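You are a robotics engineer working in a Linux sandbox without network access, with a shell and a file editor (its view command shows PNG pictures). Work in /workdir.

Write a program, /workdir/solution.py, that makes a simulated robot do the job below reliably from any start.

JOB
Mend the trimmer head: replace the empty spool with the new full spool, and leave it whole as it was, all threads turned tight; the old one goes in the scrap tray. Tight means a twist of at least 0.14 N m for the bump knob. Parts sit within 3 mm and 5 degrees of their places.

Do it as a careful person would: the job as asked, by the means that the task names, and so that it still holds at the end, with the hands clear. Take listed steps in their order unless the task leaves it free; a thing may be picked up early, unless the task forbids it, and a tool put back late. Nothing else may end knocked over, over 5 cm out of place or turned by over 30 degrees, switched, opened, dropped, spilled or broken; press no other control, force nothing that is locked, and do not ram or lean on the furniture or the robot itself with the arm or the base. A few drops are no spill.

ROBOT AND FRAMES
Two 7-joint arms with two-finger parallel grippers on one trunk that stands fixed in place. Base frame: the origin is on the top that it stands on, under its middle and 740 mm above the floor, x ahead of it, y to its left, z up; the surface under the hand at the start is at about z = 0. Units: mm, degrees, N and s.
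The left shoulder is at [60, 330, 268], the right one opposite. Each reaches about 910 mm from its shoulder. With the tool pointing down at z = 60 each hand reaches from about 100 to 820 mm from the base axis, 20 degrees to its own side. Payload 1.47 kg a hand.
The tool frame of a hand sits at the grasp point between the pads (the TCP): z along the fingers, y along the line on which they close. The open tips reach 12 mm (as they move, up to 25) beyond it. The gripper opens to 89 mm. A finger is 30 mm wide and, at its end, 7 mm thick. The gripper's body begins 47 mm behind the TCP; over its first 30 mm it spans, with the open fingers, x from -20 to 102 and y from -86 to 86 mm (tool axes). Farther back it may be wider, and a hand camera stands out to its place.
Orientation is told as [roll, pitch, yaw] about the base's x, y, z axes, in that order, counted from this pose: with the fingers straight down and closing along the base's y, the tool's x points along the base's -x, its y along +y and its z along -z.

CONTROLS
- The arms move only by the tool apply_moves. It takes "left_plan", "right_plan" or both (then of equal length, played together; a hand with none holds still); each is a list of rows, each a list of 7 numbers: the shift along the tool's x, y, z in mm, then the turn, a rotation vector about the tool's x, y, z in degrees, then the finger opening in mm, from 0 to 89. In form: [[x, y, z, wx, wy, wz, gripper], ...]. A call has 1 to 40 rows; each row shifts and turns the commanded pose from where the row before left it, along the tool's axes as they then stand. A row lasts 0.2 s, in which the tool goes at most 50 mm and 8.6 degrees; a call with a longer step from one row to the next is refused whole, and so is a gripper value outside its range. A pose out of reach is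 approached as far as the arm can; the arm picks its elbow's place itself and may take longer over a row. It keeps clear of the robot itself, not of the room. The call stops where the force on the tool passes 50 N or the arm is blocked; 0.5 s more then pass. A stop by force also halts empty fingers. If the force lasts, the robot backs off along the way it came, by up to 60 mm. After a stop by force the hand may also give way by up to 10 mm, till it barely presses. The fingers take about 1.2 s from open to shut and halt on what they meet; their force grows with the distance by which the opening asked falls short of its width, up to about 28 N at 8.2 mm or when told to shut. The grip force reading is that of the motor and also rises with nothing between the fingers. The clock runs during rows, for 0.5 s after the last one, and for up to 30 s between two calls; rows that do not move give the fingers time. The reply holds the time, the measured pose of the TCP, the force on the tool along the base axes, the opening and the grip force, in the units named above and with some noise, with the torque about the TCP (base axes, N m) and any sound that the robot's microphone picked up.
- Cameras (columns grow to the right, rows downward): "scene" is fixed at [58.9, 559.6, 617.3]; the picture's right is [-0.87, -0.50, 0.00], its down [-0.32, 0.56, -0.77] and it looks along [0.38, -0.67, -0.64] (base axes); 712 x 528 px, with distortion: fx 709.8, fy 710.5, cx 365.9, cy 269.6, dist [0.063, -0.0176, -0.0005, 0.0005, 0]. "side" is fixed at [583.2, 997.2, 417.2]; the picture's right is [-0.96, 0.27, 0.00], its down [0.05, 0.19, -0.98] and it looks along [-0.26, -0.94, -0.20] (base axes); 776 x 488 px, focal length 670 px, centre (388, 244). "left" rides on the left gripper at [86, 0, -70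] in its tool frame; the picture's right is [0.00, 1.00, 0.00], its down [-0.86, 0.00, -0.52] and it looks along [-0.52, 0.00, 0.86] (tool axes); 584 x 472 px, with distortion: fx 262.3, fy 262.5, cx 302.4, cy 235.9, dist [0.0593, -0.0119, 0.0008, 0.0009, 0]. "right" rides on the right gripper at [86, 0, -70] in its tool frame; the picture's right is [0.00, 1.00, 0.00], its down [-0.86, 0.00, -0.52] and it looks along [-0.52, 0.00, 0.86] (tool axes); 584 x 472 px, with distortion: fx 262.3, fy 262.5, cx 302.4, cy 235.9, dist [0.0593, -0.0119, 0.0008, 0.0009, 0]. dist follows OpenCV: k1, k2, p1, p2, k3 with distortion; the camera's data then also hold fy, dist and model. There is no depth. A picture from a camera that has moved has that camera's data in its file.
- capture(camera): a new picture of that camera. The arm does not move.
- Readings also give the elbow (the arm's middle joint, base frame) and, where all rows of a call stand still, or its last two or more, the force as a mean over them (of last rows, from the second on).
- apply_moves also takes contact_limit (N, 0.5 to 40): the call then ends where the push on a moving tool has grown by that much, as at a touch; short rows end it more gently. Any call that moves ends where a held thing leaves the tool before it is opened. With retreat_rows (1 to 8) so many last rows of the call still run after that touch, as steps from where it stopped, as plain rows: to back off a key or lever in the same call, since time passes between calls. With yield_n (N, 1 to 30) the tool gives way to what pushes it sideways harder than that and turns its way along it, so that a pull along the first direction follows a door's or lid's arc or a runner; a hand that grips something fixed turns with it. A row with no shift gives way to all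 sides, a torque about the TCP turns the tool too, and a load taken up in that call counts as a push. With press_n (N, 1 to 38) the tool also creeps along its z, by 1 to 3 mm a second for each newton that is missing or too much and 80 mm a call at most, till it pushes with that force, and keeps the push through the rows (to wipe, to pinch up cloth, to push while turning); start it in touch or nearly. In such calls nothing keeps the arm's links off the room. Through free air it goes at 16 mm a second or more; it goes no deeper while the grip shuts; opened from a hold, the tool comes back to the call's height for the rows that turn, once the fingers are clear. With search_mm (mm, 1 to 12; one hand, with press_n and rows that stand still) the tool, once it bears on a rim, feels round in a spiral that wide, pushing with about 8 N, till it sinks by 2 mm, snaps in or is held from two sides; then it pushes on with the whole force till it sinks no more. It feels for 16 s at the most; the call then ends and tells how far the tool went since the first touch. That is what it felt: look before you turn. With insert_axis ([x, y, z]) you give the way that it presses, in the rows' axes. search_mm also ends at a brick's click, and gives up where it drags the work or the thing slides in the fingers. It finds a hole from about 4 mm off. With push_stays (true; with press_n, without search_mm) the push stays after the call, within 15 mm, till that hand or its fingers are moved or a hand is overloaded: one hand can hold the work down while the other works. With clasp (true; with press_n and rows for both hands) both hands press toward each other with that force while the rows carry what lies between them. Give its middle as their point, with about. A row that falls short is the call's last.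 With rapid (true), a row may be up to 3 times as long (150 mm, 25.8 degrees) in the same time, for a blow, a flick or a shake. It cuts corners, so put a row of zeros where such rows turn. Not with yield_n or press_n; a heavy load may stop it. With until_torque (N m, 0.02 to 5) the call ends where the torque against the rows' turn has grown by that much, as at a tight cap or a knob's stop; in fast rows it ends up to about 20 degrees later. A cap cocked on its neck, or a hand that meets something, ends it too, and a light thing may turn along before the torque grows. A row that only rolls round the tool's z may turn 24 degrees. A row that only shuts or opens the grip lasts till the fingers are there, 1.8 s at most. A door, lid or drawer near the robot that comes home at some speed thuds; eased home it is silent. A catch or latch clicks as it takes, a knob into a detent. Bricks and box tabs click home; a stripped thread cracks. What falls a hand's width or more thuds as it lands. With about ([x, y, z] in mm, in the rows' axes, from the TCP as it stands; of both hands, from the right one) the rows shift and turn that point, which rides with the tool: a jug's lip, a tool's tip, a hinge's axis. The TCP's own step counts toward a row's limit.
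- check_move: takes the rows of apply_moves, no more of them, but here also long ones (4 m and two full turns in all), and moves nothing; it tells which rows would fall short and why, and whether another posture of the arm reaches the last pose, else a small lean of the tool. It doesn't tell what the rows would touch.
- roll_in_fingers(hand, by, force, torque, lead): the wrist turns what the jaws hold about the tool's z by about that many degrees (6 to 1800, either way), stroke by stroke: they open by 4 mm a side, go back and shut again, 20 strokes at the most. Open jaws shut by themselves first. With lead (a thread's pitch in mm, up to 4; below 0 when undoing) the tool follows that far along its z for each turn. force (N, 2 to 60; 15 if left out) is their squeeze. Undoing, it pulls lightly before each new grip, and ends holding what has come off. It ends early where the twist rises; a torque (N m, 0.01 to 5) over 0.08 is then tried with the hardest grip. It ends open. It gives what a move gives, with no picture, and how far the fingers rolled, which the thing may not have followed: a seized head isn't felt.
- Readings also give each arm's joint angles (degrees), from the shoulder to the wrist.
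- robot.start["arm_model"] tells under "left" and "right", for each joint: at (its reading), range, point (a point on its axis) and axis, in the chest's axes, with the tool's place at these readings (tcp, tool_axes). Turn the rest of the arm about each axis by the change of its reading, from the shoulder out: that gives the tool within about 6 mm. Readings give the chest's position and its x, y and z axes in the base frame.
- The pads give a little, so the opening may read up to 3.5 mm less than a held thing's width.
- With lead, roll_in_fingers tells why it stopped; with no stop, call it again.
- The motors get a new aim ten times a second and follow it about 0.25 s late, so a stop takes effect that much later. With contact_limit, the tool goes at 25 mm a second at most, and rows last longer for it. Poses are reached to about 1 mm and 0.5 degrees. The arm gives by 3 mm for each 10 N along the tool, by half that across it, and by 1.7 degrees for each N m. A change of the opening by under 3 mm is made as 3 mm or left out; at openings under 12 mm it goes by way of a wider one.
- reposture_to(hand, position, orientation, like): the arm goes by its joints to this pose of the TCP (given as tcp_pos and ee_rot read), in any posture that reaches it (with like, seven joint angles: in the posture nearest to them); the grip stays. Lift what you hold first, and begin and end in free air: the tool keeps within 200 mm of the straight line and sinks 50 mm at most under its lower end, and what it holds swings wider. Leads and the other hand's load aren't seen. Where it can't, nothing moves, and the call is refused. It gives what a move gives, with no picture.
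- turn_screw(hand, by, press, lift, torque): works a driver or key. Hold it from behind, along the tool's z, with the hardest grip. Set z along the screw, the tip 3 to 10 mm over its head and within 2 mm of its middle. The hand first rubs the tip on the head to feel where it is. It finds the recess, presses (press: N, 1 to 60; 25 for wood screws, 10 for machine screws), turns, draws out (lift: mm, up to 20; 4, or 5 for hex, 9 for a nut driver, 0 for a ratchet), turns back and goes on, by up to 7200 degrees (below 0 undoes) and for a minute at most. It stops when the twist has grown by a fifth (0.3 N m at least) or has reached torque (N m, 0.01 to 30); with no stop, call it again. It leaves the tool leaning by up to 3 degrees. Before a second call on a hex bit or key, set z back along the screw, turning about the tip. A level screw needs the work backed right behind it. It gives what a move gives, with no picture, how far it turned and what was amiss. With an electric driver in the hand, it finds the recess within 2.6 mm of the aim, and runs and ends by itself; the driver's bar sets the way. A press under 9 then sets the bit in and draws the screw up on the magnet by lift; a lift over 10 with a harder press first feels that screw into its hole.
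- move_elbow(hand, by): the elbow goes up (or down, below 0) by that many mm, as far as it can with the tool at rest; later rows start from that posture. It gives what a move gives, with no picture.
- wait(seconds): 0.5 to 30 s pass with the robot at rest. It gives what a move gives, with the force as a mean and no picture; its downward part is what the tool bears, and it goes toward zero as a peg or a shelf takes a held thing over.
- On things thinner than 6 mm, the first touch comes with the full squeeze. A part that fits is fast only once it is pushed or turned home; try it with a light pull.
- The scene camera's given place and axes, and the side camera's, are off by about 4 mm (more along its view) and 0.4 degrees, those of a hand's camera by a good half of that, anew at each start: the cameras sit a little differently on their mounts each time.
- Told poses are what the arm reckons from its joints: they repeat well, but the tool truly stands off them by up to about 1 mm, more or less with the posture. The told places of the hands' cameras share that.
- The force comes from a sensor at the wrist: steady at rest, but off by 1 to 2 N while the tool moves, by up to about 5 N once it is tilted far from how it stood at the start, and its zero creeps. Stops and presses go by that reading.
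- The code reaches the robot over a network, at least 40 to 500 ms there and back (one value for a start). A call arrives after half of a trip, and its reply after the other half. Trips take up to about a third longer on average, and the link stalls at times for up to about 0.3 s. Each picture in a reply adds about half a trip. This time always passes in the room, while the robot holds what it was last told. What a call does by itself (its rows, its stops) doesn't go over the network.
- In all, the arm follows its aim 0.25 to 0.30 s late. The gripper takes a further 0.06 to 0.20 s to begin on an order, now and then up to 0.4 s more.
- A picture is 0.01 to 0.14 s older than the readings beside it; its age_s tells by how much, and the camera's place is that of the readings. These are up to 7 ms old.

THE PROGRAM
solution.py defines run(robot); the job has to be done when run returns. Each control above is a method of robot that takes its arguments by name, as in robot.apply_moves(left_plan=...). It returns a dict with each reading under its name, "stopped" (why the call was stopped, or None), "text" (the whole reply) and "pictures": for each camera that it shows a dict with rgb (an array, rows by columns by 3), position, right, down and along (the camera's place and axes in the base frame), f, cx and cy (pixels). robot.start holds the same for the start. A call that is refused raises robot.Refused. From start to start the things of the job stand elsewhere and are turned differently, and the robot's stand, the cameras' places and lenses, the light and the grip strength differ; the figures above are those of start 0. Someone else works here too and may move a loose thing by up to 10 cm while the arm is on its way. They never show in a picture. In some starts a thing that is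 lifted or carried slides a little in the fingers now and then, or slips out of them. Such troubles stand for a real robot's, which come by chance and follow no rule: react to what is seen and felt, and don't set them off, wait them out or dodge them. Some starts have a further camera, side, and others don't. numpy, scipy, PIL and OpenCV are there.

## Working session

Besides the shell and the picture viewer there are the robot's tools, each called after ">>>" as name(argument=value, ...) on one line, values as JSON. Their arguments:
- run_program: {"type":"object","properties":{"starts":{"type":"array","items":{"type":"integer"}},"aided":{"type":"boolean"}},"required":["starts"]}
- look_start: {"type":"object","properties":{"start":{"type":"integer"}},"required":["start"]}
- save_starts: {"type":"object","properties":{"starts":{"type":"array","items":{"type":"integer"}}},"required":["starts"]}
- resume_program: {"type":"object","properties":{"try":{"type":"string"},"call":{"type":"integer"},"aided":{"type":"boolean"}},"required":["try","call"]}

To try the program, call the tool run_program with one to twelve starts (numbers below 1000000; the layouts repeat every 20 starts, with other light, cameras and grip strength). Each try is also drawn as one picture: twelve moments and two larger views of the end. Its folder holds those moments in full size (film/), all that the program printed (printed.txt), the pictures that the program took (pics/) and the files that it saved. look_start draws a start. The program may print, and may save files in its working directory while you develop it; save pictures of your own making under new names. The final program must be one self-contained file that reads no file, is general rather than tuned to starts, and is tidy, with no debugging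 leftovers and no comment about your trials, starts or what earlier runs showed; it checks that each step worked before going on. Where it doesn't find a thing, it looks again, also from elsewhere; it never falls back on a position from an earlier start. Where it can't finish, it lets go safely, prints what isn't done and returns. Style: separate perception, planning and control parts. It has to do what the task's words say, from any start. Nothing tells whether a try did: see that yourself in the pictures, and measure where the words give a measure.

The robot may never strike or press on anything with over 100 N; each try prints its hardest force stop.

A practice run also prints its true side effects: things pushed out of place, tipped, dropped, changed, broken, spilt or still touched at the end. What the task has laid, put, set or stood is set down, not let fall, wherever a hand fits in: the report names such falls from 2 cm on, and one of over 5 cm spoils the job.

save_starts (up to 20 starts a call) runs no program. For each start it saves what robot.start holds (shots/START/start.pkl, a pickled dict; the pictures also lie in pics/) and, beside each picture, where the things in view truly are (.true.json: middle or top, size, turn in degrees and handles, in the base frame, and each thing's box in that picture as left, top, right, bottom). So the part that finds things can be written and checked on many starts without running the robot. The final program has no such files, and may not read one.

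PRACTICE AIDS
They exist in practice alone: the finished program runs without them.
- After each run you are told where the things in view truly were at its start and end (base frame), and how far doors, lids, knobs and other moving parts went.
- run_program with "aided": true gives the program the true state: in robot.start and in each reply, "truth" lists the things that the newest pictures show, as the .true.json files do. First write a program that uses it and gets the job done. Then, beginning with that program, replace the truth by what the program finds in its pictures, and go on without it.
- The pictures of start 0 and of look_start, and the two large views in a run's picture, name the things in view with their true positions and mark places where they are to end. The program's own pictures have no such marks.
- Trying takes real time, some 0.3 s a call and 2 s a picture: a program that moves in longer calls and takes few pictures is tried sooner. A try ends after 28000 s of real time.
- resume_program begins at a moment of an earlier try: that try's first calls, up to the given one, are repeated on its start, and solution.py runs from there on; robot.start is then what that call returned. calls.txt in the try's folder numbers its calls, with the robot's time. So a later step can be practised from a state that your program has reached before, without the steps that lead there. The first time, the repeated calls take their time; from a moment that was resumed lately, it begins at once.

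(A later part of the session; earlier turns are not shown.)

```bash
cd /workdir && ls src && cat build.py && cat src/p0_head.py && cat src/p1_perception.py
```

```text
debug.py
p0_head.py
p1_perception.py
p2_planning.py
p3_hand.py
p4_job.py
probe.py
import glob,sys
src=''.join(open(f).read() for f in sorted(glob.glob('/workdir/src/p*.py')))
open('/workdir/main.py','w').write(src)
if len(sys.argv)>1:
    open('/workdir/solution.py','w').write(src+''.join(open('/workdir/src/'+a).read() for a in sys.argv[1:] if a!='final'))
"""Change the spool of a trimmer head.

The right hand does the work and its camera does the looking: knob off, cover off, empty
spool into the scrap tray, full spool in, cover snapped on, knob screwed tight.
Units: mm, degrees, N and N m, in the robot's base frame unless said otherwise.
"""
from dataclasses import dataclass
from functools import cached_property

import cv2
import numpy as np
from scipy import ndimage
from scipy.optimize import least_squares
from scipy.spatial.transform import Rotation

# ======================================================================================
# The parts and the hand
# ======================================================================================

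UP = np.array([0.0, 0.0, 1.0])


@dataclass(frozen=True)
class Part:
    """A round part. Heights count from its underside, as it sits in the head."""
    name: str
    colour: str
    profile: tuple      # outline as (radius, height) from the bottom up
    bore: float         # radius of the hole in its top face, 0 for none
    seat: float         # height of its underside in the assembled head
    grip: float         # height of the grasp point while the fingers hold it
    width: float        # finger opening while they hold it

    @property
    def radius(self):
        return max(r for r, _ in self.profile)

    @property
    def height(self):
        return self.profile[-1][1]


SPOOL_PROFILE = ((38.5, 0.5), (39, 25), (21, 25), (21, 50.7))
KNOB = Part("bump knob", "black", ((25, 0), (25, 14.3), (22.3, 18.7), (15, 22), (6, 23)), 0, 96, 27, 49.7)
COVER = Part("spool cover", "orange", ((46, 0), (46, 7), (52, 7), (52, 9.4), (26.5, 9.4), (26.5, 26)),
             22, 68, 33.5, 52.5)
EMPTY_SPOOL = Part("empty spool", "grey", SPOOL_PROFILE, 8.25, 44, 53, 41.6)
FULL_SPOOL = Part("full spool", "green", SPOOL_PROFILE, 8.25, 44, 53, 41.6)

STUD_TOP = 109.0
THREAD_START = 104.0        # underside of the knob where its thread first bears on the stud
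THREAD_PITCH = 1.25
HEAD_RADIUS = 52.0
PLATE_HALF, PLATE_TOP = 66.0, 10.0
TRAY_HALF, TRAY_FLOOR, TRAY_RIM = 70.0, 4.0, 32.0


def fingertip_reach(opening):
    """How far the fingertips stand beyond the grasp point."""
    return float(np.interp(opening, (0, 42, 50, 56, 70, 89), (24.2, 23.6, 22.5, 21.7, 18.2, 12)))


def turn(vector):
    """The rotation matrix of a rotation vector in degrees."""
    return cv2.Rodrigues(np.radians(np.asarray(vector, float)))[0]


def tool_axes(roll, pitch, yaw):
    """The tool's axes, as columns, for an orientation as the robot tells it."""
    return Rotation.from_euler("xyz", (roll, pitch, yaw), degrees=True).as_matrix() @ np.diag([-1.0, 1.0, -1.0])


@dataclass(frozen=True)
class Pose:
    """A frame. That of a part has its origin in the middle of the underside and z along its axis."""
    origin: np.ndarray
    axes: np.ndarray

    @staticmethod
    def upright(xy, z):
        return Pose(np.array([xy[0], xy[1], z], float), np.eye(3))

    @property
    def xy(self):
        return self.origin[:2]

    @property
    def tilt(self):
        return float(np.degrees(np.arccos(np.clip(self.axes[2, 2], -1, 1))))

    def apply(self, points):
        return np.asarray(points, float) @ self.axes.T + self.origin

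    def then(self, inner):
        return Pose(self.apply(inner.origin), self.axes @ inner.axes)

    def inverse(self):
        return Pose(-self.axes.T @ self.origin, self.axes.T)


COVER_DISC = Part("cover disc", "orange", COVER.profile[2:4], 0, 68, 0, 0)
# ======================================================================================
# Perception
# ======================================================================================

CELL = 4.0
GRID_X, GRID_Y = np.meshgrid(np.arange(-40, 640, CELL), np.arange(-660, 460, CELL), indexing="ij")
RING_ANGLES = np.linspace(0, 2 * np.pi, 72, endpoint=False)


def ring(radius, height):
    return np.stack([radius * np.cos(RING_ANGLES), radius * np.sin(RING_ANGLES),
                     np.full(len(RING_ANGLES), float(height))], -1)


def sample(image, pixels, outside=0.0):
    """The image's values at pixel positions, interpolated."""
    return ndimage.map_coordinates(image, [pixels[..., 1], pixels[..., 0]], output=np.float32,
                                   order=1, cval=outside)


def fill_hull(mask, pixels):
    hull = cv2.convexHull(np.round(np.clip(pixels, -4000, 4000) * 16).astype(np.int32))
    cv2.fillConvexPoly(mask, hull, 1, shift=4)


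def log_colour(rgb, blur):
    return np.log(cv2.GaussianBlur(rgb.astype(np.float32), (0, 0), blur) + 6)


def greenness(logs):
    return logs[..., 1] - (logs[..., 0] + logs[..., 2]) / 2


def table_tint(rgb):
    """The table's colour, less its brightness, from a picture that is mostly table."""
    logs = log_colour(rgb, 1.5)[:rgb.shape[0] // 2].reshape(-1, 3)
    green = greenness(logs)
    level = np.percentile(green, 75)
    for _ in range(3):
        table = abs(green - level) < 0.03
        level = np.median(green[table])
    return np.median(logs[table] - logs[table, 1:2], axis=0)


class View:
    """A picture of the hand camera, with its colours taken relative to the table's."""

    def __init__(self, picture, hand, opening, tint, mount):
        self.rgb, self.hand, self.opening, self.tint = picture["rgb"], hand, opening, tint
        u, _, vt = np.linalg.svd(np.array([picture["right"], picture["down"], picture["along"]], float).T)
        self.told = Pose(np.array(picture["position"], float), u @ vt)
        self.focal = np.array([picture["f"], picture.get("fy", picture["f"])], float)
        self.centre = np.array([picture["cx"], picture["cy"]], float)
        self.distortion = np.array(picture.get("dist", np.zeros(5)), float)
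        self.set_mount(mount)

    def set_mount(self, mount):
        """Correct the told place of the camera by a shift and a turn in its own axes."""
        self.camera = self.told.then(Pose(np.asarray(mount[:3], float), turn(mount[3:])))

    def project(self, points):
        local = (np.asarray(points, float) - self.camera.origin) @ self.camera.axes
        x, y = np.moveaxis(np.clip(local[..., :2] / np.maximum(local[..., 2:], 1), -2, 2), -1, 0)
        k1, k2, p1, p2, k3 = self.distortion
        r2 = x * x + y * y
        gain = 1 + r2 * (k1 + r2 * (k2 + r2 * k3))
        return np.stack([x * gain + 2 * p1 * x * y + p2 * (r2 + 2 * x * x),
                         y * gain + p1 * (r2 + 2 * y * y) + 2 * p2 * x * y], -1) * self.focal + self.centre

    def pixels_per_mm(self, point):
        return self.focal[0] / max((point - self.camera.origin) @ self.camera.axes[:, 2], 1)

    def from_above(self, image, height):
        """The image laid on the grid, as if all that it shows were at this height."""
        return sample(image, self.project(np.stack([GRID_X, GRID_Y, np.full_like(GRID_X, height)], -1)))

    @cached_property
    def unhidden(self):
        """1 where the hand's own fingers and body are not in the way."""
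        hidden = np.zeros(self.rgb.shape[:2], np.uint8)
        inner, tip = self.opening / 2, fingertip_reach(self.opening)
        links = (((12, -1, 8, tip + 1), (17, -1, 13, tip - 35)),
                 ((17, -1, 20, tip - 22), (24, -1, 46, tip - 62)))
        for side in (-1, 1):
            for sections in links:
                corners = [(x, side * (inner + y), z) for depth, near, far, z in sections
                           for x in (-depth, depth) for y in (near, far)]
                fill_hull(hidden, self.project(self.hand.apply(corners)))
        hidden[int(self.project(self.hand.apply((0, 0, -36)))[1]):] = 1
        return 1 - cv2.dilate(hidden, np.ones((5, 5), np.uint8))

    @cached_property
    def exposure(self):
        """The logarithm of the table's colour in this picture."""
        logs = log_colour(self.rgb, 1.5) - self.tint
        table = (abs(greenness(logs)) < 0.03) & (abs(logs[..., 0] - logs[..., 2]) < 0.12) & (self.unhidden > 0)
        return self.tint + (np.percentile(logs[table, 1], 60) if table.sum() > 2000 else np.log(140))

    @cached_property
    def masks(self):
        """For each colour, 1 at the pixels that have it."""
        logs = log_colour(self.rgb, 1.2) - self.exposure
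        red, light, blue = logs[..., 0] - logs[..., 1], logs[..., 1], logs[..., 2] - logs[..., 1]
        green = greenness(logs)
        neutral = (green < -0.04) & (abs(red - blue) < 0.15)
        masks = {"table": (green > -0.04) & (green < 0.07) & (abs(red - blue) < 0.2) & (light > -1.0),
                 "orange": red > 0.42,
                 "green": (green > 0.09) & (red < 0.0),
                 "blue": (blue - red > 0.13) & (green < -0.04) & (light < 0.0),
                 "black": neutral & (light < -0.55),
                 "grey": neutral & (light > -1.1) & (light < 0.3)}
        return {name: (mask * self.unhidden).astype(np.float32) for name, mask in masks.items()}

    @cached_property
    def contrasts(self):
        """For each colour, an image that steps down by about 1 at the edge of a part of that colour."""
        red, green, blue = np.moveaxis(np.exp(log_colour(self.rgb, 0.7) - self.exposure), -1, 0)
        return {"orange": (red - green) / 0.6,
                "green": np.minimum(green - (red + blue) / 2, 0.2) / 0.2,
                "black": -np.minimum(red, 1.1) / 0.5,
                "grey": np.minimum((red + blue) / 2 - green, 0.08) / 0.06,
                "light": green / 0.6}

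    def silhouette(self, part, pose):
        mask = np.zeros(self.rgb.shape[:2], np.uint8)
        rings = [self.project(pose.apply(ring(r, z))) for r, z in part.profile]
        for lower, upper in zip(rings, rings[1:]):
            fill_hull(mask, np.vstack([lower, upper]))
        return mask


@dataclass
class Edges:
    """Points on a part's rims, and the edges that a view shows near them."""
    view: View
    points: np.ndarray      # in the part's frame
    normals: np.ndarray     # in the picture
    pixels: np.ndarray
    expected: int           # how many points should have shown an edge

    def misfit(self, pose):
        return np.sum((self.view.project(pose.apply(self.points)) - self.pixels) * self.normals, axis=1)


def trace_edges(view, part, pose, reach):
    """Look across the part's outline and the rim of its bore for edges, up to reach pixels off."""
    silhouette = view.silhouette(part, pose)
    rims = [(r, z, view.contrasts[part.colour], False) for r, z in part.profile]
    top_shows = (view.camera.origin - pose.apply((0, 0, part.height))) @ pose.axes[:, 2] > 0
    if part.bore and top_shows:
        rims.append((part.bore, part.height, -view.contrasts["orange" if part is COVER else "light"], True))
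    offsets = np.arange(-reach - 1, reach + 1.01, 0.5)
    found, expected = [], 0
    for radius, height, contrast, is_bore in rims:
        points = ring(radius, height)
        pixels = view.project(pose.apply(points))
        along = np.roll(pixels, -1, 0) - np.roll(pixels, 1, 0)
        normals = along[:, ::-1] * (1, -1) / np.maximum(np.linalg.norm(along, axis=1, keepdims=True), 1e-6)
        normals *= np.sign(np.sum(normals * (pixels - pixels.mean(0))))
        lines = pixels[:, None] + offsets[:, None] * normals[:, None]
        shows = sample(view.unhidden, lines).min(1) > 0.9
        if not is_bore:
            shows &= sample(silhouette, pixels + 1.5 * normals) < 0.3
        values = sample(contrast, lines)
        steps = values[:, :-4] - values[:, 4:]
        best = np.clip(np.argmax(steps * (1 - 0.3 * (offsets[2:-2] / reach) ** 2), axis=1), 1, steps.shape[1] - 2)
        before, peak, after = (steps[np.arange(len(best)), best + i] for i in (-1, 0, 1))
        between = np.clip((before - after) / np.minimum(2 * (before - 2 * peak + after), -1e-6), -1, 1)
        edge = pixels + (offsets[2:-2][best] + 0.5 * between)[:, None] * normals
        keep = shows & (peak > 0.15)
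        expected += int(shows.sum())
        found.append((points[keep], normals[keep], edge[keep]))
    return Edges(view, *(np.vstack(column) for column in zip(*found)), expected)


@dataclass
class Fit:
    pose: Pose
    outline: float      # share of the outline that lies on an edge
    fill: float         # share of the silhouette that has the part's colour
    seen: float         # share of the silhouette that the hand doesn't hide

    @property
    def score(self):
        return self.outline * self.fill


def judge(views, part, pose):
    """How well the views bear out that the part has this pose."""
    outline, fill, seen = [], [], []
    for view in views:
        edges = trace_edges(view, part, pose, 3)
        outline.append(np.sum(abs(edges.misfit(pose)) < 1.2) / max(edges.expected, 30))
        inside = cv2.erode(view.silhouette(part, pose), np.ones((3, 3), np.uint8))
        seen.append(np.sum(inside * view.unhidden) / max(inside.sum(), 1))
        if part.bore:
            hole = np.zeros_like(inside)
            fill_hull(hole, view.project(pose.apply(ring(part.bore + 1, part.height))))
            inside[hole > 0] = 0
        fill.append(np.sum(inside * view.masks[part.colour]) / max(np.sum(inside * view.unhidden), 1))
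    return Fit(pose, float(np.mean(outline)), float(np.mean(fill)), float(np.mean(seen)))


def nudged(pose, step, frame):
    """The pose shifted and turned by a six-vector, along and about the axes of frame."""
    return Pose(pose.origin + frame @ step[:3], turn(frame @ step[3:]) @ pose.axes)


def fit_pose(views, part, guess, spread, frame=np.eye(3)):
    """Fit the part's rims to the edges. spread: how far each of the six freedoms may be off."""
    spread = np.asarray(spread, float)
    step = np.zeros(6)
    for reach_mm in (max(spread[:3]), max(spread[:3]) / 2, 2, 1):
        pose = nudged(guess, step * spread, frame)
        traces = [trace_edges(view, part, pose, np.clip(reach_mm * view.pixels_per_mm(pose.origin), 2.5, 25))
                  for view in views]

        def residuals(trial):
            moved = nudged(guess, trial * spread, frame)
            return np.concatenate([edges.misfit(moved) for edges in traces] + [trial])

        step = least_squares(residuals, step, loss="cauchy", f_scale=max(0.5, reach_mm / 3), max_nfev=15).x
    return judge(views, part, nudged(guess, step * spread, frame))


def likely_places(view, part, floor, count=4):
    """Where the view shows a patch of the part's colour and size, best first."""
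    widest = max(z for r, z in part.profile if r == part.radius)
    colour, shown = (view.from_above(image, floor + widest) for image in (view.masks[part.colour], view.unhidden))
    span = np.arange(-int(part.radius / CELL) - 5, int(part.radius / CELL) + 6) * CELL
    distance = np.hypot(*np.meshgrid(span, span))
    disc, surround = distance < part.radius - 2, abs(distance - part.radius - 12) < 6

    def share(image, region):
        return cv2.filter2D(image, -1, (region / region.sum()).astype(np.float32))

    match = share(colour, disc) / np.maximum(share(shown, disc), 0.7) - share(colour, surround)
    peaks = np.argwhere((match == ndimage.maximum_filter(match, int(part.radius / CELL))) & (match > 0.25))
    peaks = sorted(map(tuple, peaks), key=lambda peak: -match[peak])[:count]
    return [np.array([GRID_X[peak], GRID_Y[peak]]) for peak in peaks]


def find_upright(view, part, floor):
    """Fits of the part standing on a surface of this height, best first."""
    fits = [fit_pose([view], part, Pose.upright(xy, floor), (10, 10, 0, 0, 0, 0))
            for xy in likely_places(view, part, floor)]
    return sorted(fits, key=lambda fit: -fit.score)


def calibrate(views, guess):
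    """The head's axis and the error of the camera's mount, from views of the cover from several sides."""
    spread = np.array([5, 5, 2, 2, 2, 0.25, 0.25, 0.25])
    step = np.zeros(8)

    def assume(trial):
        for view in views:
            view.set_mount((trial * spread)[2:])
        return Pose.upright(guess + (trial * spread)[:2], COVER.seat)

    for reach in (12, 5, 2.5):
        traces = [trace_edges(view, COVER_DISC, assume(step), reach) for view in views]

        def residuals(trial):
            pose = assume(trial)
            return np.concatenate([edges.misfit(pose) for edges in traces] + [3 * trial])

        step = least_squares(residuals, step, loss="soft_l1", f_scale=reach / 5, max_nfev=20).x
    return judge(views, COVER_DISC, assume(step)), (step * spread)[2:]


@dataclass
class Tray:
    xy: np.ndarray
    yaw: float

    def local(self, x, y):
        """Points of the table along the tray's own sides, from its middle."""
        c, s = np.cos(np.radians(self.yaw)), np.sin(np.radians(self.yaw))
        dx, dy = x - self.xy[0], y - self.xy[1]
        return c * dx + s * dy, c * dy - s * dx

    def outside_by(self, x, y):
        return np.maximum(*np.abs(self.local(x, y))) - TRAY_HALF


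def find_tray(view):
    """The blue square of the tray's size, or None."""
    blue = ndimage.binary_closing(view.from_above(view.masks["blue"], TRAY_RIM - 4) > 0.5, iterations=2)
    labels, count = ndimage.label(ndimage.binary_opening(ndimage.binary_fill_holes(blue), iterations=2))
    for label in range(1, count + 1):
        cells = np.stack([GRID_X[labels == label], GRID_Y[labels == label]], -1).astype(np.float32)
        middle, sides, yaw = cv2.minAreaRect(cells)
        square = max(abs(np.array(sides) - 2 * TRAY_HALF)) < 20
        if square and len(cells) * CELL ** 2 > 0.7 * sides[0] * sides[1]:
            return Tray(np.array(middle), yaw)
    return None
```

```bash
cd /workdir && cat src/p2_planning.py && cat src/p3_hand.py
```

```text
# ======================================================================================
# Planning
# ======================================================================================

TALL = 400.0                # height assumed for whatever is neither bare table nor a known thing
LEVELS = np.array([0, 12, 28, 34, 53, 75, 97, 121])
YAWS = np.arange(70, 251, 15)
EASY_YAW = 160.0
SHOULDER_XY = np.array([60.0, -330.0])
ROBOT_FEET = (((0, 0), 62), ((60, 330), 70), ((60, -330), 70))
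NEAREST_REACH = 235.0       # the arm can't fold closer than this to its shoulder
ELBOW_BULK = 140.0          # room that the elbow needs beside its told point


class Bench:
    """What is known of the table: where it is bare, and where the things of the job stand."""

    def __init__(self):
        self.bare = np.zeros(GRID_X.shape, bool)
        self.head = None
        self.tray = None
        self.places = {}

    def see(self, view):
        self.bare |= ndimage.binary_opening(view.from_above(view.masks["table"], 0) > 0.9, iterations=2)
        for xy, radius in ROBOT_FEET:
            self.block(xy, radius)

    def block(self, xy, radius):
        self.bare &= self.distance_to(xy) > radius

    @staticmethod
    def distance_to(xy):
        return np.hypot(GRID_X - xy[0], GRID_Y - xy[1])

    @property
    def right_edge(self):
        """Where the table ends on the right; a wall may stand there."""
        return float(GRID_Y[0][self.bare.sum(0) > 10].min())

    def heights(self, without=None):
        """A height for each cell, as if the part named by without were not there."""
        things = [(self.distance_to(self.head) - PLATE_HALF * 1.3, PLATE_TOP)]
        if self.tray:
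            things.append((self.tray.outside_by(GRID_X, GRID_Y), TRAY_RIM))
        for part, pose in self.places.items():
            top = pose.apply(np.vstack([ring(r, z) for r, z in part.profile]))[:, 2].max()
            middle = pose.apply((0, 0, part.height / 2))
            things.append((self.distance_to(middle) - part.radius, 0 if part is without else top))
        heights = np.where(self.bare, 0, TALL)
        for outside, top in things:
            heights[(outside < 16) & (heights == TALL)] = top
        things[0] = (self.distance_to(self.head) - HEAD_RADIUS, KNOB.seat)
        things.append((self.distance_to(self.head) - KNOB.radius, KNOB.seat + KNOB.height))
        for outside, top in things:
            heights[outside < 0] = np.maximum(heights[outside < 0], top)
        return heights


class Clearance:
    """Distances from points in the air to the nearest thing that reaches up to them."""

    def __init__(self, heights):
        self.distances = np.stack([ndimage.distance_transform_edt(heights <= level) * CELL for level in LEVELS])

    def at(self, points):
        points = np.asarray(points, float)
        level = np.clip(np.searchsorted(LEVELS, points[..., 2] - 2) - 1, 0, None)
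        i = np.clip(np.round((points[..., 0] - GRID_X[0, 0]) / CELL).astype(int), 0, GRID_X.shape[0] - 1)
        j = np.clip(np.round((points[..., 1] - GRID_Y[0, 0]) / CELL).astype(int), 0, GRID_X.shape[1] - 1)
        return self.distances[level, i, j]

    def of_hand(self, positions, yaw, opening):
        """The least room round the hand, for one place of its grasp point or for many."""
        half = opening / 2
        finger = ((15, half + 8, fingertip_reach(opening)), (17, half + 20, -5), (22, half + 42, -35))
        body = ((-22, 0, -47), (60, 25, -47), (102, 25, -47), (-60, 45, -105), (60, 45, -105))
        outline = [(sx * x, sy * y, z) for x, y, z in finger for sx in (-1, 1) for sy in (-1, 1)]
        outline += [(x, sy * y, z) for x, y, z in body for sy in (-1, 1)]
        return self.at(np.asarray(positions)[..., None, :] + np.array(outline) @ tool_axes(0, 0, yaw).T).min(-1)


def open_for(part):
    return part.width + 18


def crowding(room, wanted):
    return np.maximum(wanted - room, 0) ** 2


def rank_yaws(bench, part, position, opening):
    """Yaws for taking the part at this place, roomiest first."""
    clearance = Clearance(bench.heights(without=part))
    return sorted(YAWS, key=lambda yaw: crowding(clearance.of_hand(position, yaw, opening), 30)
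                  + 0.3 * abs(yaw - EASY_YAW))


def rank_spots(bench, part, next_part=None, count=12):
    """Places on the bare table where the part can wait, each with a yaw for the hand, best first.

    The best place for next_part is kept free.
    """
    heights, opening = bench.heights(without=part), open_for(part)
    for xy, _ in rank_spots(bench, next_part, count=1) if next_part else ():
        heights[bench.distance_to(xy) < next_part.radius + 10] = next_part.height
    clearance = Clearance(heights)
    spots = np.stack([GRID_X[::4, ::4].ravel(), GRID_Y[::4, ::4].ravel()], -1)
    room = clearance.at(np.c_[spots, np.zeros(len(spots))]) - part.radius
    usable = (room > 8) & (spots[:, 0] > SHOULDER_XY[0]) & (np.linalg.norm(spots - SHOULDER_XY, axis=1) > NEAREST_REACH)
    spots, room = spots[usable], room[usable]
    positions = np.c_[spots, np.full(len(spots), part.grip)]
    by_yaw = np.stack([crowding(clearance.of_hand(positions, yaw, opening), 35) + 0.3 * abs(yaw - EASY_YAW)
                       for yaw in YAWS])
    cost = by_yaw.min(0) + 0.5 * crowding(room, 30) + np.linalg.norm(spots - bench.head, axis=1)
    chosen = []
    for index in np.argsort(cost):
        if len(chosen) < count and all(np.linalg.norm(spots[index] - xy) > 25 for xy, _ in chosen):
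            chosen.append((spots[index], float(YAWS[by_yaw[:, index].argmin()])))
    return chosen


def rank_tray_spots(tray):
    """Places in the tray, each with a yaw for the hand: the middle, or farther out if the arm must fold."""
    outward = tray.xy - SHOULDER_XY
    distance = np.linalg.norm(outward)
    least = float(np.clip(NEAREST_REACH - distance, 0, 15))
    return [(tray.xy + outward / distance * shift, yaw) for shift in (least, 18) for yaw in (120.0, 90.0, 160.0)]


@dataclass(frozen=True)
class Aim:
    """A pose of the hand: pointing down with this yaw, then leant by a turn in its own axes."""
    position: np.ndarray
    yaw: float
    lean: np.ndarray = (0.0, 0.0, 0.0)

    @property
    def pose(self):
        return Pose(np.array(self.position, float), tool_axes(0, 0, self.yaw) @ turn(self.lean))

    def at_height(self, z):
        return Aim(np.array([self.position[0], self.position[1], z], float), self.yaw, self.lean)

    def steps_to(self, goal, pace):
        """Evenly spaced aims up to goal, at most pace mm and 8 degrees apart."""
        start, end = (np.r_[aim.position, aim.yaw, aim.lean] for aim in (self, goal))
        change = end - start
        count = int(np.ceil(max(np.linalg.norm(change[:3]) / pace, np.linalg.norm(change[3:]) / 8, 1)))
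        return [Aim(v[:3], v[3], v[4:]) for v in np.linspace(start, end, count + 1)[1:]]


def aim_to_stand(hold, xy, floor, yaw):
    """The aim that makes a part, which has the pose hold in the hand, stand upright at this place."""
    axis = np.cross(hold.axes[:, 2], -UP)
    angle = np.degrees(np.arcsin(min(np.linalg.norm(axis), 1)))
    lean = axis / max(np.linalg.norm(axis), 1e-9) * angle
    axes = tool_axes(0, 0, yaw) @ turn(lean)
    return Aim(np.array([xy[0], xy[1], floor]) - axes @ hold.origin, yaw, lean)


class ArmModel:
    """Foretells the joint angles and the elbow's place along a path of the hand."""

    def __init__(self, start, side):
        model = start["arm_model"][side]
        chest = Pose(np.array(start["chest position"], float), np.array(start["chest axes"], float).T)
        self.zero, self.limits = np.array(model["at"], float), np.array(model["range"], float)
        self.points, self.axes = chest.apply(model["point"]), np.array(model["axis"], float) @ chest.axes.T
        self.axes /= np.linalg.norm(self.axes, axis=1, keepdims=True)
        self.tool = chest.then(Pose(np.array(model["tcp"], float), np.array(model["tool_axes"], float).T))

    def forward(self, joints):
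        """The tool's pose, and a point on each joint's axis with its direction."""
        link = Pose(np.zeros(3), np.eye(3))
        points, axes = [], []
        for point, axis, angle in zip(self.points, self.axes, joints - self.zero):
            points.append(link.apply(point))
            axes.append(link.axes @ axis)
            rotation = turn(axis * angle)
            link = link.then(Pose(point - rotation @ point, rotation))
        return link.then(self.tool), np.array(points), np.array(axes)

    def follow(self, joints, aims):
        """Along the aims: the least margin to a joint limit, and the elbow's rightmost y."""
        joints = np.array(joints, float)
        margin, elbow_y = np.inf, np.inf
        for aim in aims:
            goal = aim.pose
            for _ in range(2):
                tool, points, axes = self.forward(joints)
                jacobian = np.vstack([np.cross(axes, tool.origin - points).T / 1000, axes.T])
                error = np.r_[(goal.origin - tool.origin) / 1000, cv2.Rodrigues(goal.axes @ tool.axes.T)[0].ravel()]
                joints += np.degrees(np.linalg.pinv(jacobian) @ error)
            margin = min(margin, (joints - self.limits[:, 0]).min(), (self.limits[:, 1] - joints).min())
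            elbow_y = min(elbow_y, points[3, 1])
        return margin, elbow_y


# ======================================================================================
# Control: the hand
# ======================================================================================

SHUT = 0.0
WIDE = 89.0


class GiveUp(Exception):
    """The job can't be finished."""


class Lost(Exception):
    """The part is no longer between the fingers."""


class Hand:
    """One arm with its gripper. Every move starts from the measured pose."""

    def __init__(self, robot, side):
        self.robot, self.side, self.reading = robot, side, robot.start
        self.model = ArmModel(robot.start, side)
        self.asked = WIDE
        self.carrying = None
        self.elbow_limit = -np.inf

    def read(self, name):
        return np.array(self.reading[f"{self.side}_{name}"], float)

    @property
    def pose(self):
        return Pose(self.read("tcp_pos"), tool_axes(*self.read("ee_rot")))

    @property
    def aim(self):
        yaw = (self.read("ee_rot")[2] + 20) % 360 - 20
        lean = Rotation.from_matrix(tool_axes(0, 0, yaw).T @ self.pose.axes).as_rotvec(degrees=True)
        return Aim(self.pose.origin, yaw, lean)

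    @property
    def height(self):
        return float(self.read("tcp_pos")[2])

    @property
    def opening(self):
        return float(self.read("width"))

    def heard(self, sound):
        return any(line.startswith("heard") and sound in line for line in self.reading["text"].splitlines())

    def take_reply(self, reply):
        """Note the reply. Returns why the call was stopped, or an empty string."""
        self.reading = reply
        stop = reply["stopped"] or ""
        if "blocked" in stop:
            raise GiveUp(f"the {self.side} arm met something")
        if self.carrying and self.opening < self.carrying.width - 10:
            self.carrying = None
            raise Lost()
        return stop

    def run(self, rows, **options):
        """Play rows of six numbers, or of seven where they set the opening."""
        plan = []
        for row in rows:
            self.asked = float(row[6]) if len(row) > 6 else self.asked
            plan.append([*map(float, row[:6]), self.asked])
        for first in range(0, len(plan), 40):
            stop = self.take_reply(self.robot.apply_moves(**{f"{self.side}_plan": plan[first:first + 40]}, **options))
            if stop:
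                return stop
        return ""

    def rows_through(self, aims, pace):
        last, rows = self.aim, []
        for goal in aims:
            for aim in last.steps_to(goal, pace):
                step = last.pose.inverse().then(aim.pose)
                rows.append([*step.origin, *Rotation.from_matrix(step.axes).as_rotvec(degrees=True)])
                last = aim
        return rows

    def foresee(self, aims):
        """The joint margin and the room for the elbow on the way through the aims."""
        path = [self.aim]
        for goal in aims:
            path += path[-1].steps_to(goal, 30)
        margin, elbow_y = self.model.follow(self.read("joint angles"), path)
        return margin, elbow_y - self.elbow_limit

    def can_reach(self, *aims):
        margin, elbow_room = self.foresee(aims)
        if margin < 2 or elbow_room < -40:
            return False
        rows = [[*map(float, row), self.asked] for row in self.rows_through(aims, 150)]
        return len(rows) <= 40 and "fall short" not in self.robot.check_move(**{f"{self.side}_plan": rows})["text"]

    def tuck_elbow_for(self, *aims):
        """Lower the elbow, which draws it in, until the way through the aims keeps it off the wall."""
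        for _ in range(4):
            if self.foresee(aims)[1] >= 0:
                return
            self.take_reply(self.robot.move_elbow(hand=self.side, by=-30))
        raise GiveUp("there is no room for the elbow")

    def move(self, *aims, pace=40):
        """Go through free air."""
        self.tuck_elbow_for(*aims)
        stop = self.run(self.rows_through(aims, pace))
        if stop or np.linalg.norm(self.pose.origin - aims[-1].position) > 25:
            raise GiveUp(f"the {self.side} hand did not get where it was sent")

    def settle(self, aim, within=0.5):
        for _ in range(2):
            if np.linalg.norm(self.pose.origin[:2] - aim.position[:2]) > within:
                self.move(aim)

    def feel(self, aim, pace=5.0, limit=5.0):
        """Go slowly toward the aim. Returns whether a touch ended the move."""
        return bool(self.run(self.rows_through([aim], pace), contact_limit=limit))

    def rise(self, z, pace=30):
        if self.height < z - 2:
            self.move(self.aim.at_height(z), pace=pace)

    def still(self, count=2, **options):
        return self.run([np.zeros(6)] * count, **options)

    def set_opening(self, opening):
        if opening != SHUT:
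            self.carrying = None
        self.run([[0, 0, 0, 0, 0, 0, opening]])

    def roll(self, degrees, pace, lead=0.0, **options):
        """Turn about the tool's axis, clockwise from above for positive degrees."""
        count = int(np.ceil(abs(degrees) / pace))
        return self.run([[0, 0, lead * degrees / 360 / count, 0, 0, degrees / count]] * count, **options)

    def reposture(self, aim, like):
        self.take_reply(self.robot.reposture_to(hand=self.side, position=[*map(float, aim.position)],
                                                orientation=[0.0, 0.0, float(aim.yaw)], like=[*map(float, like)]))
```

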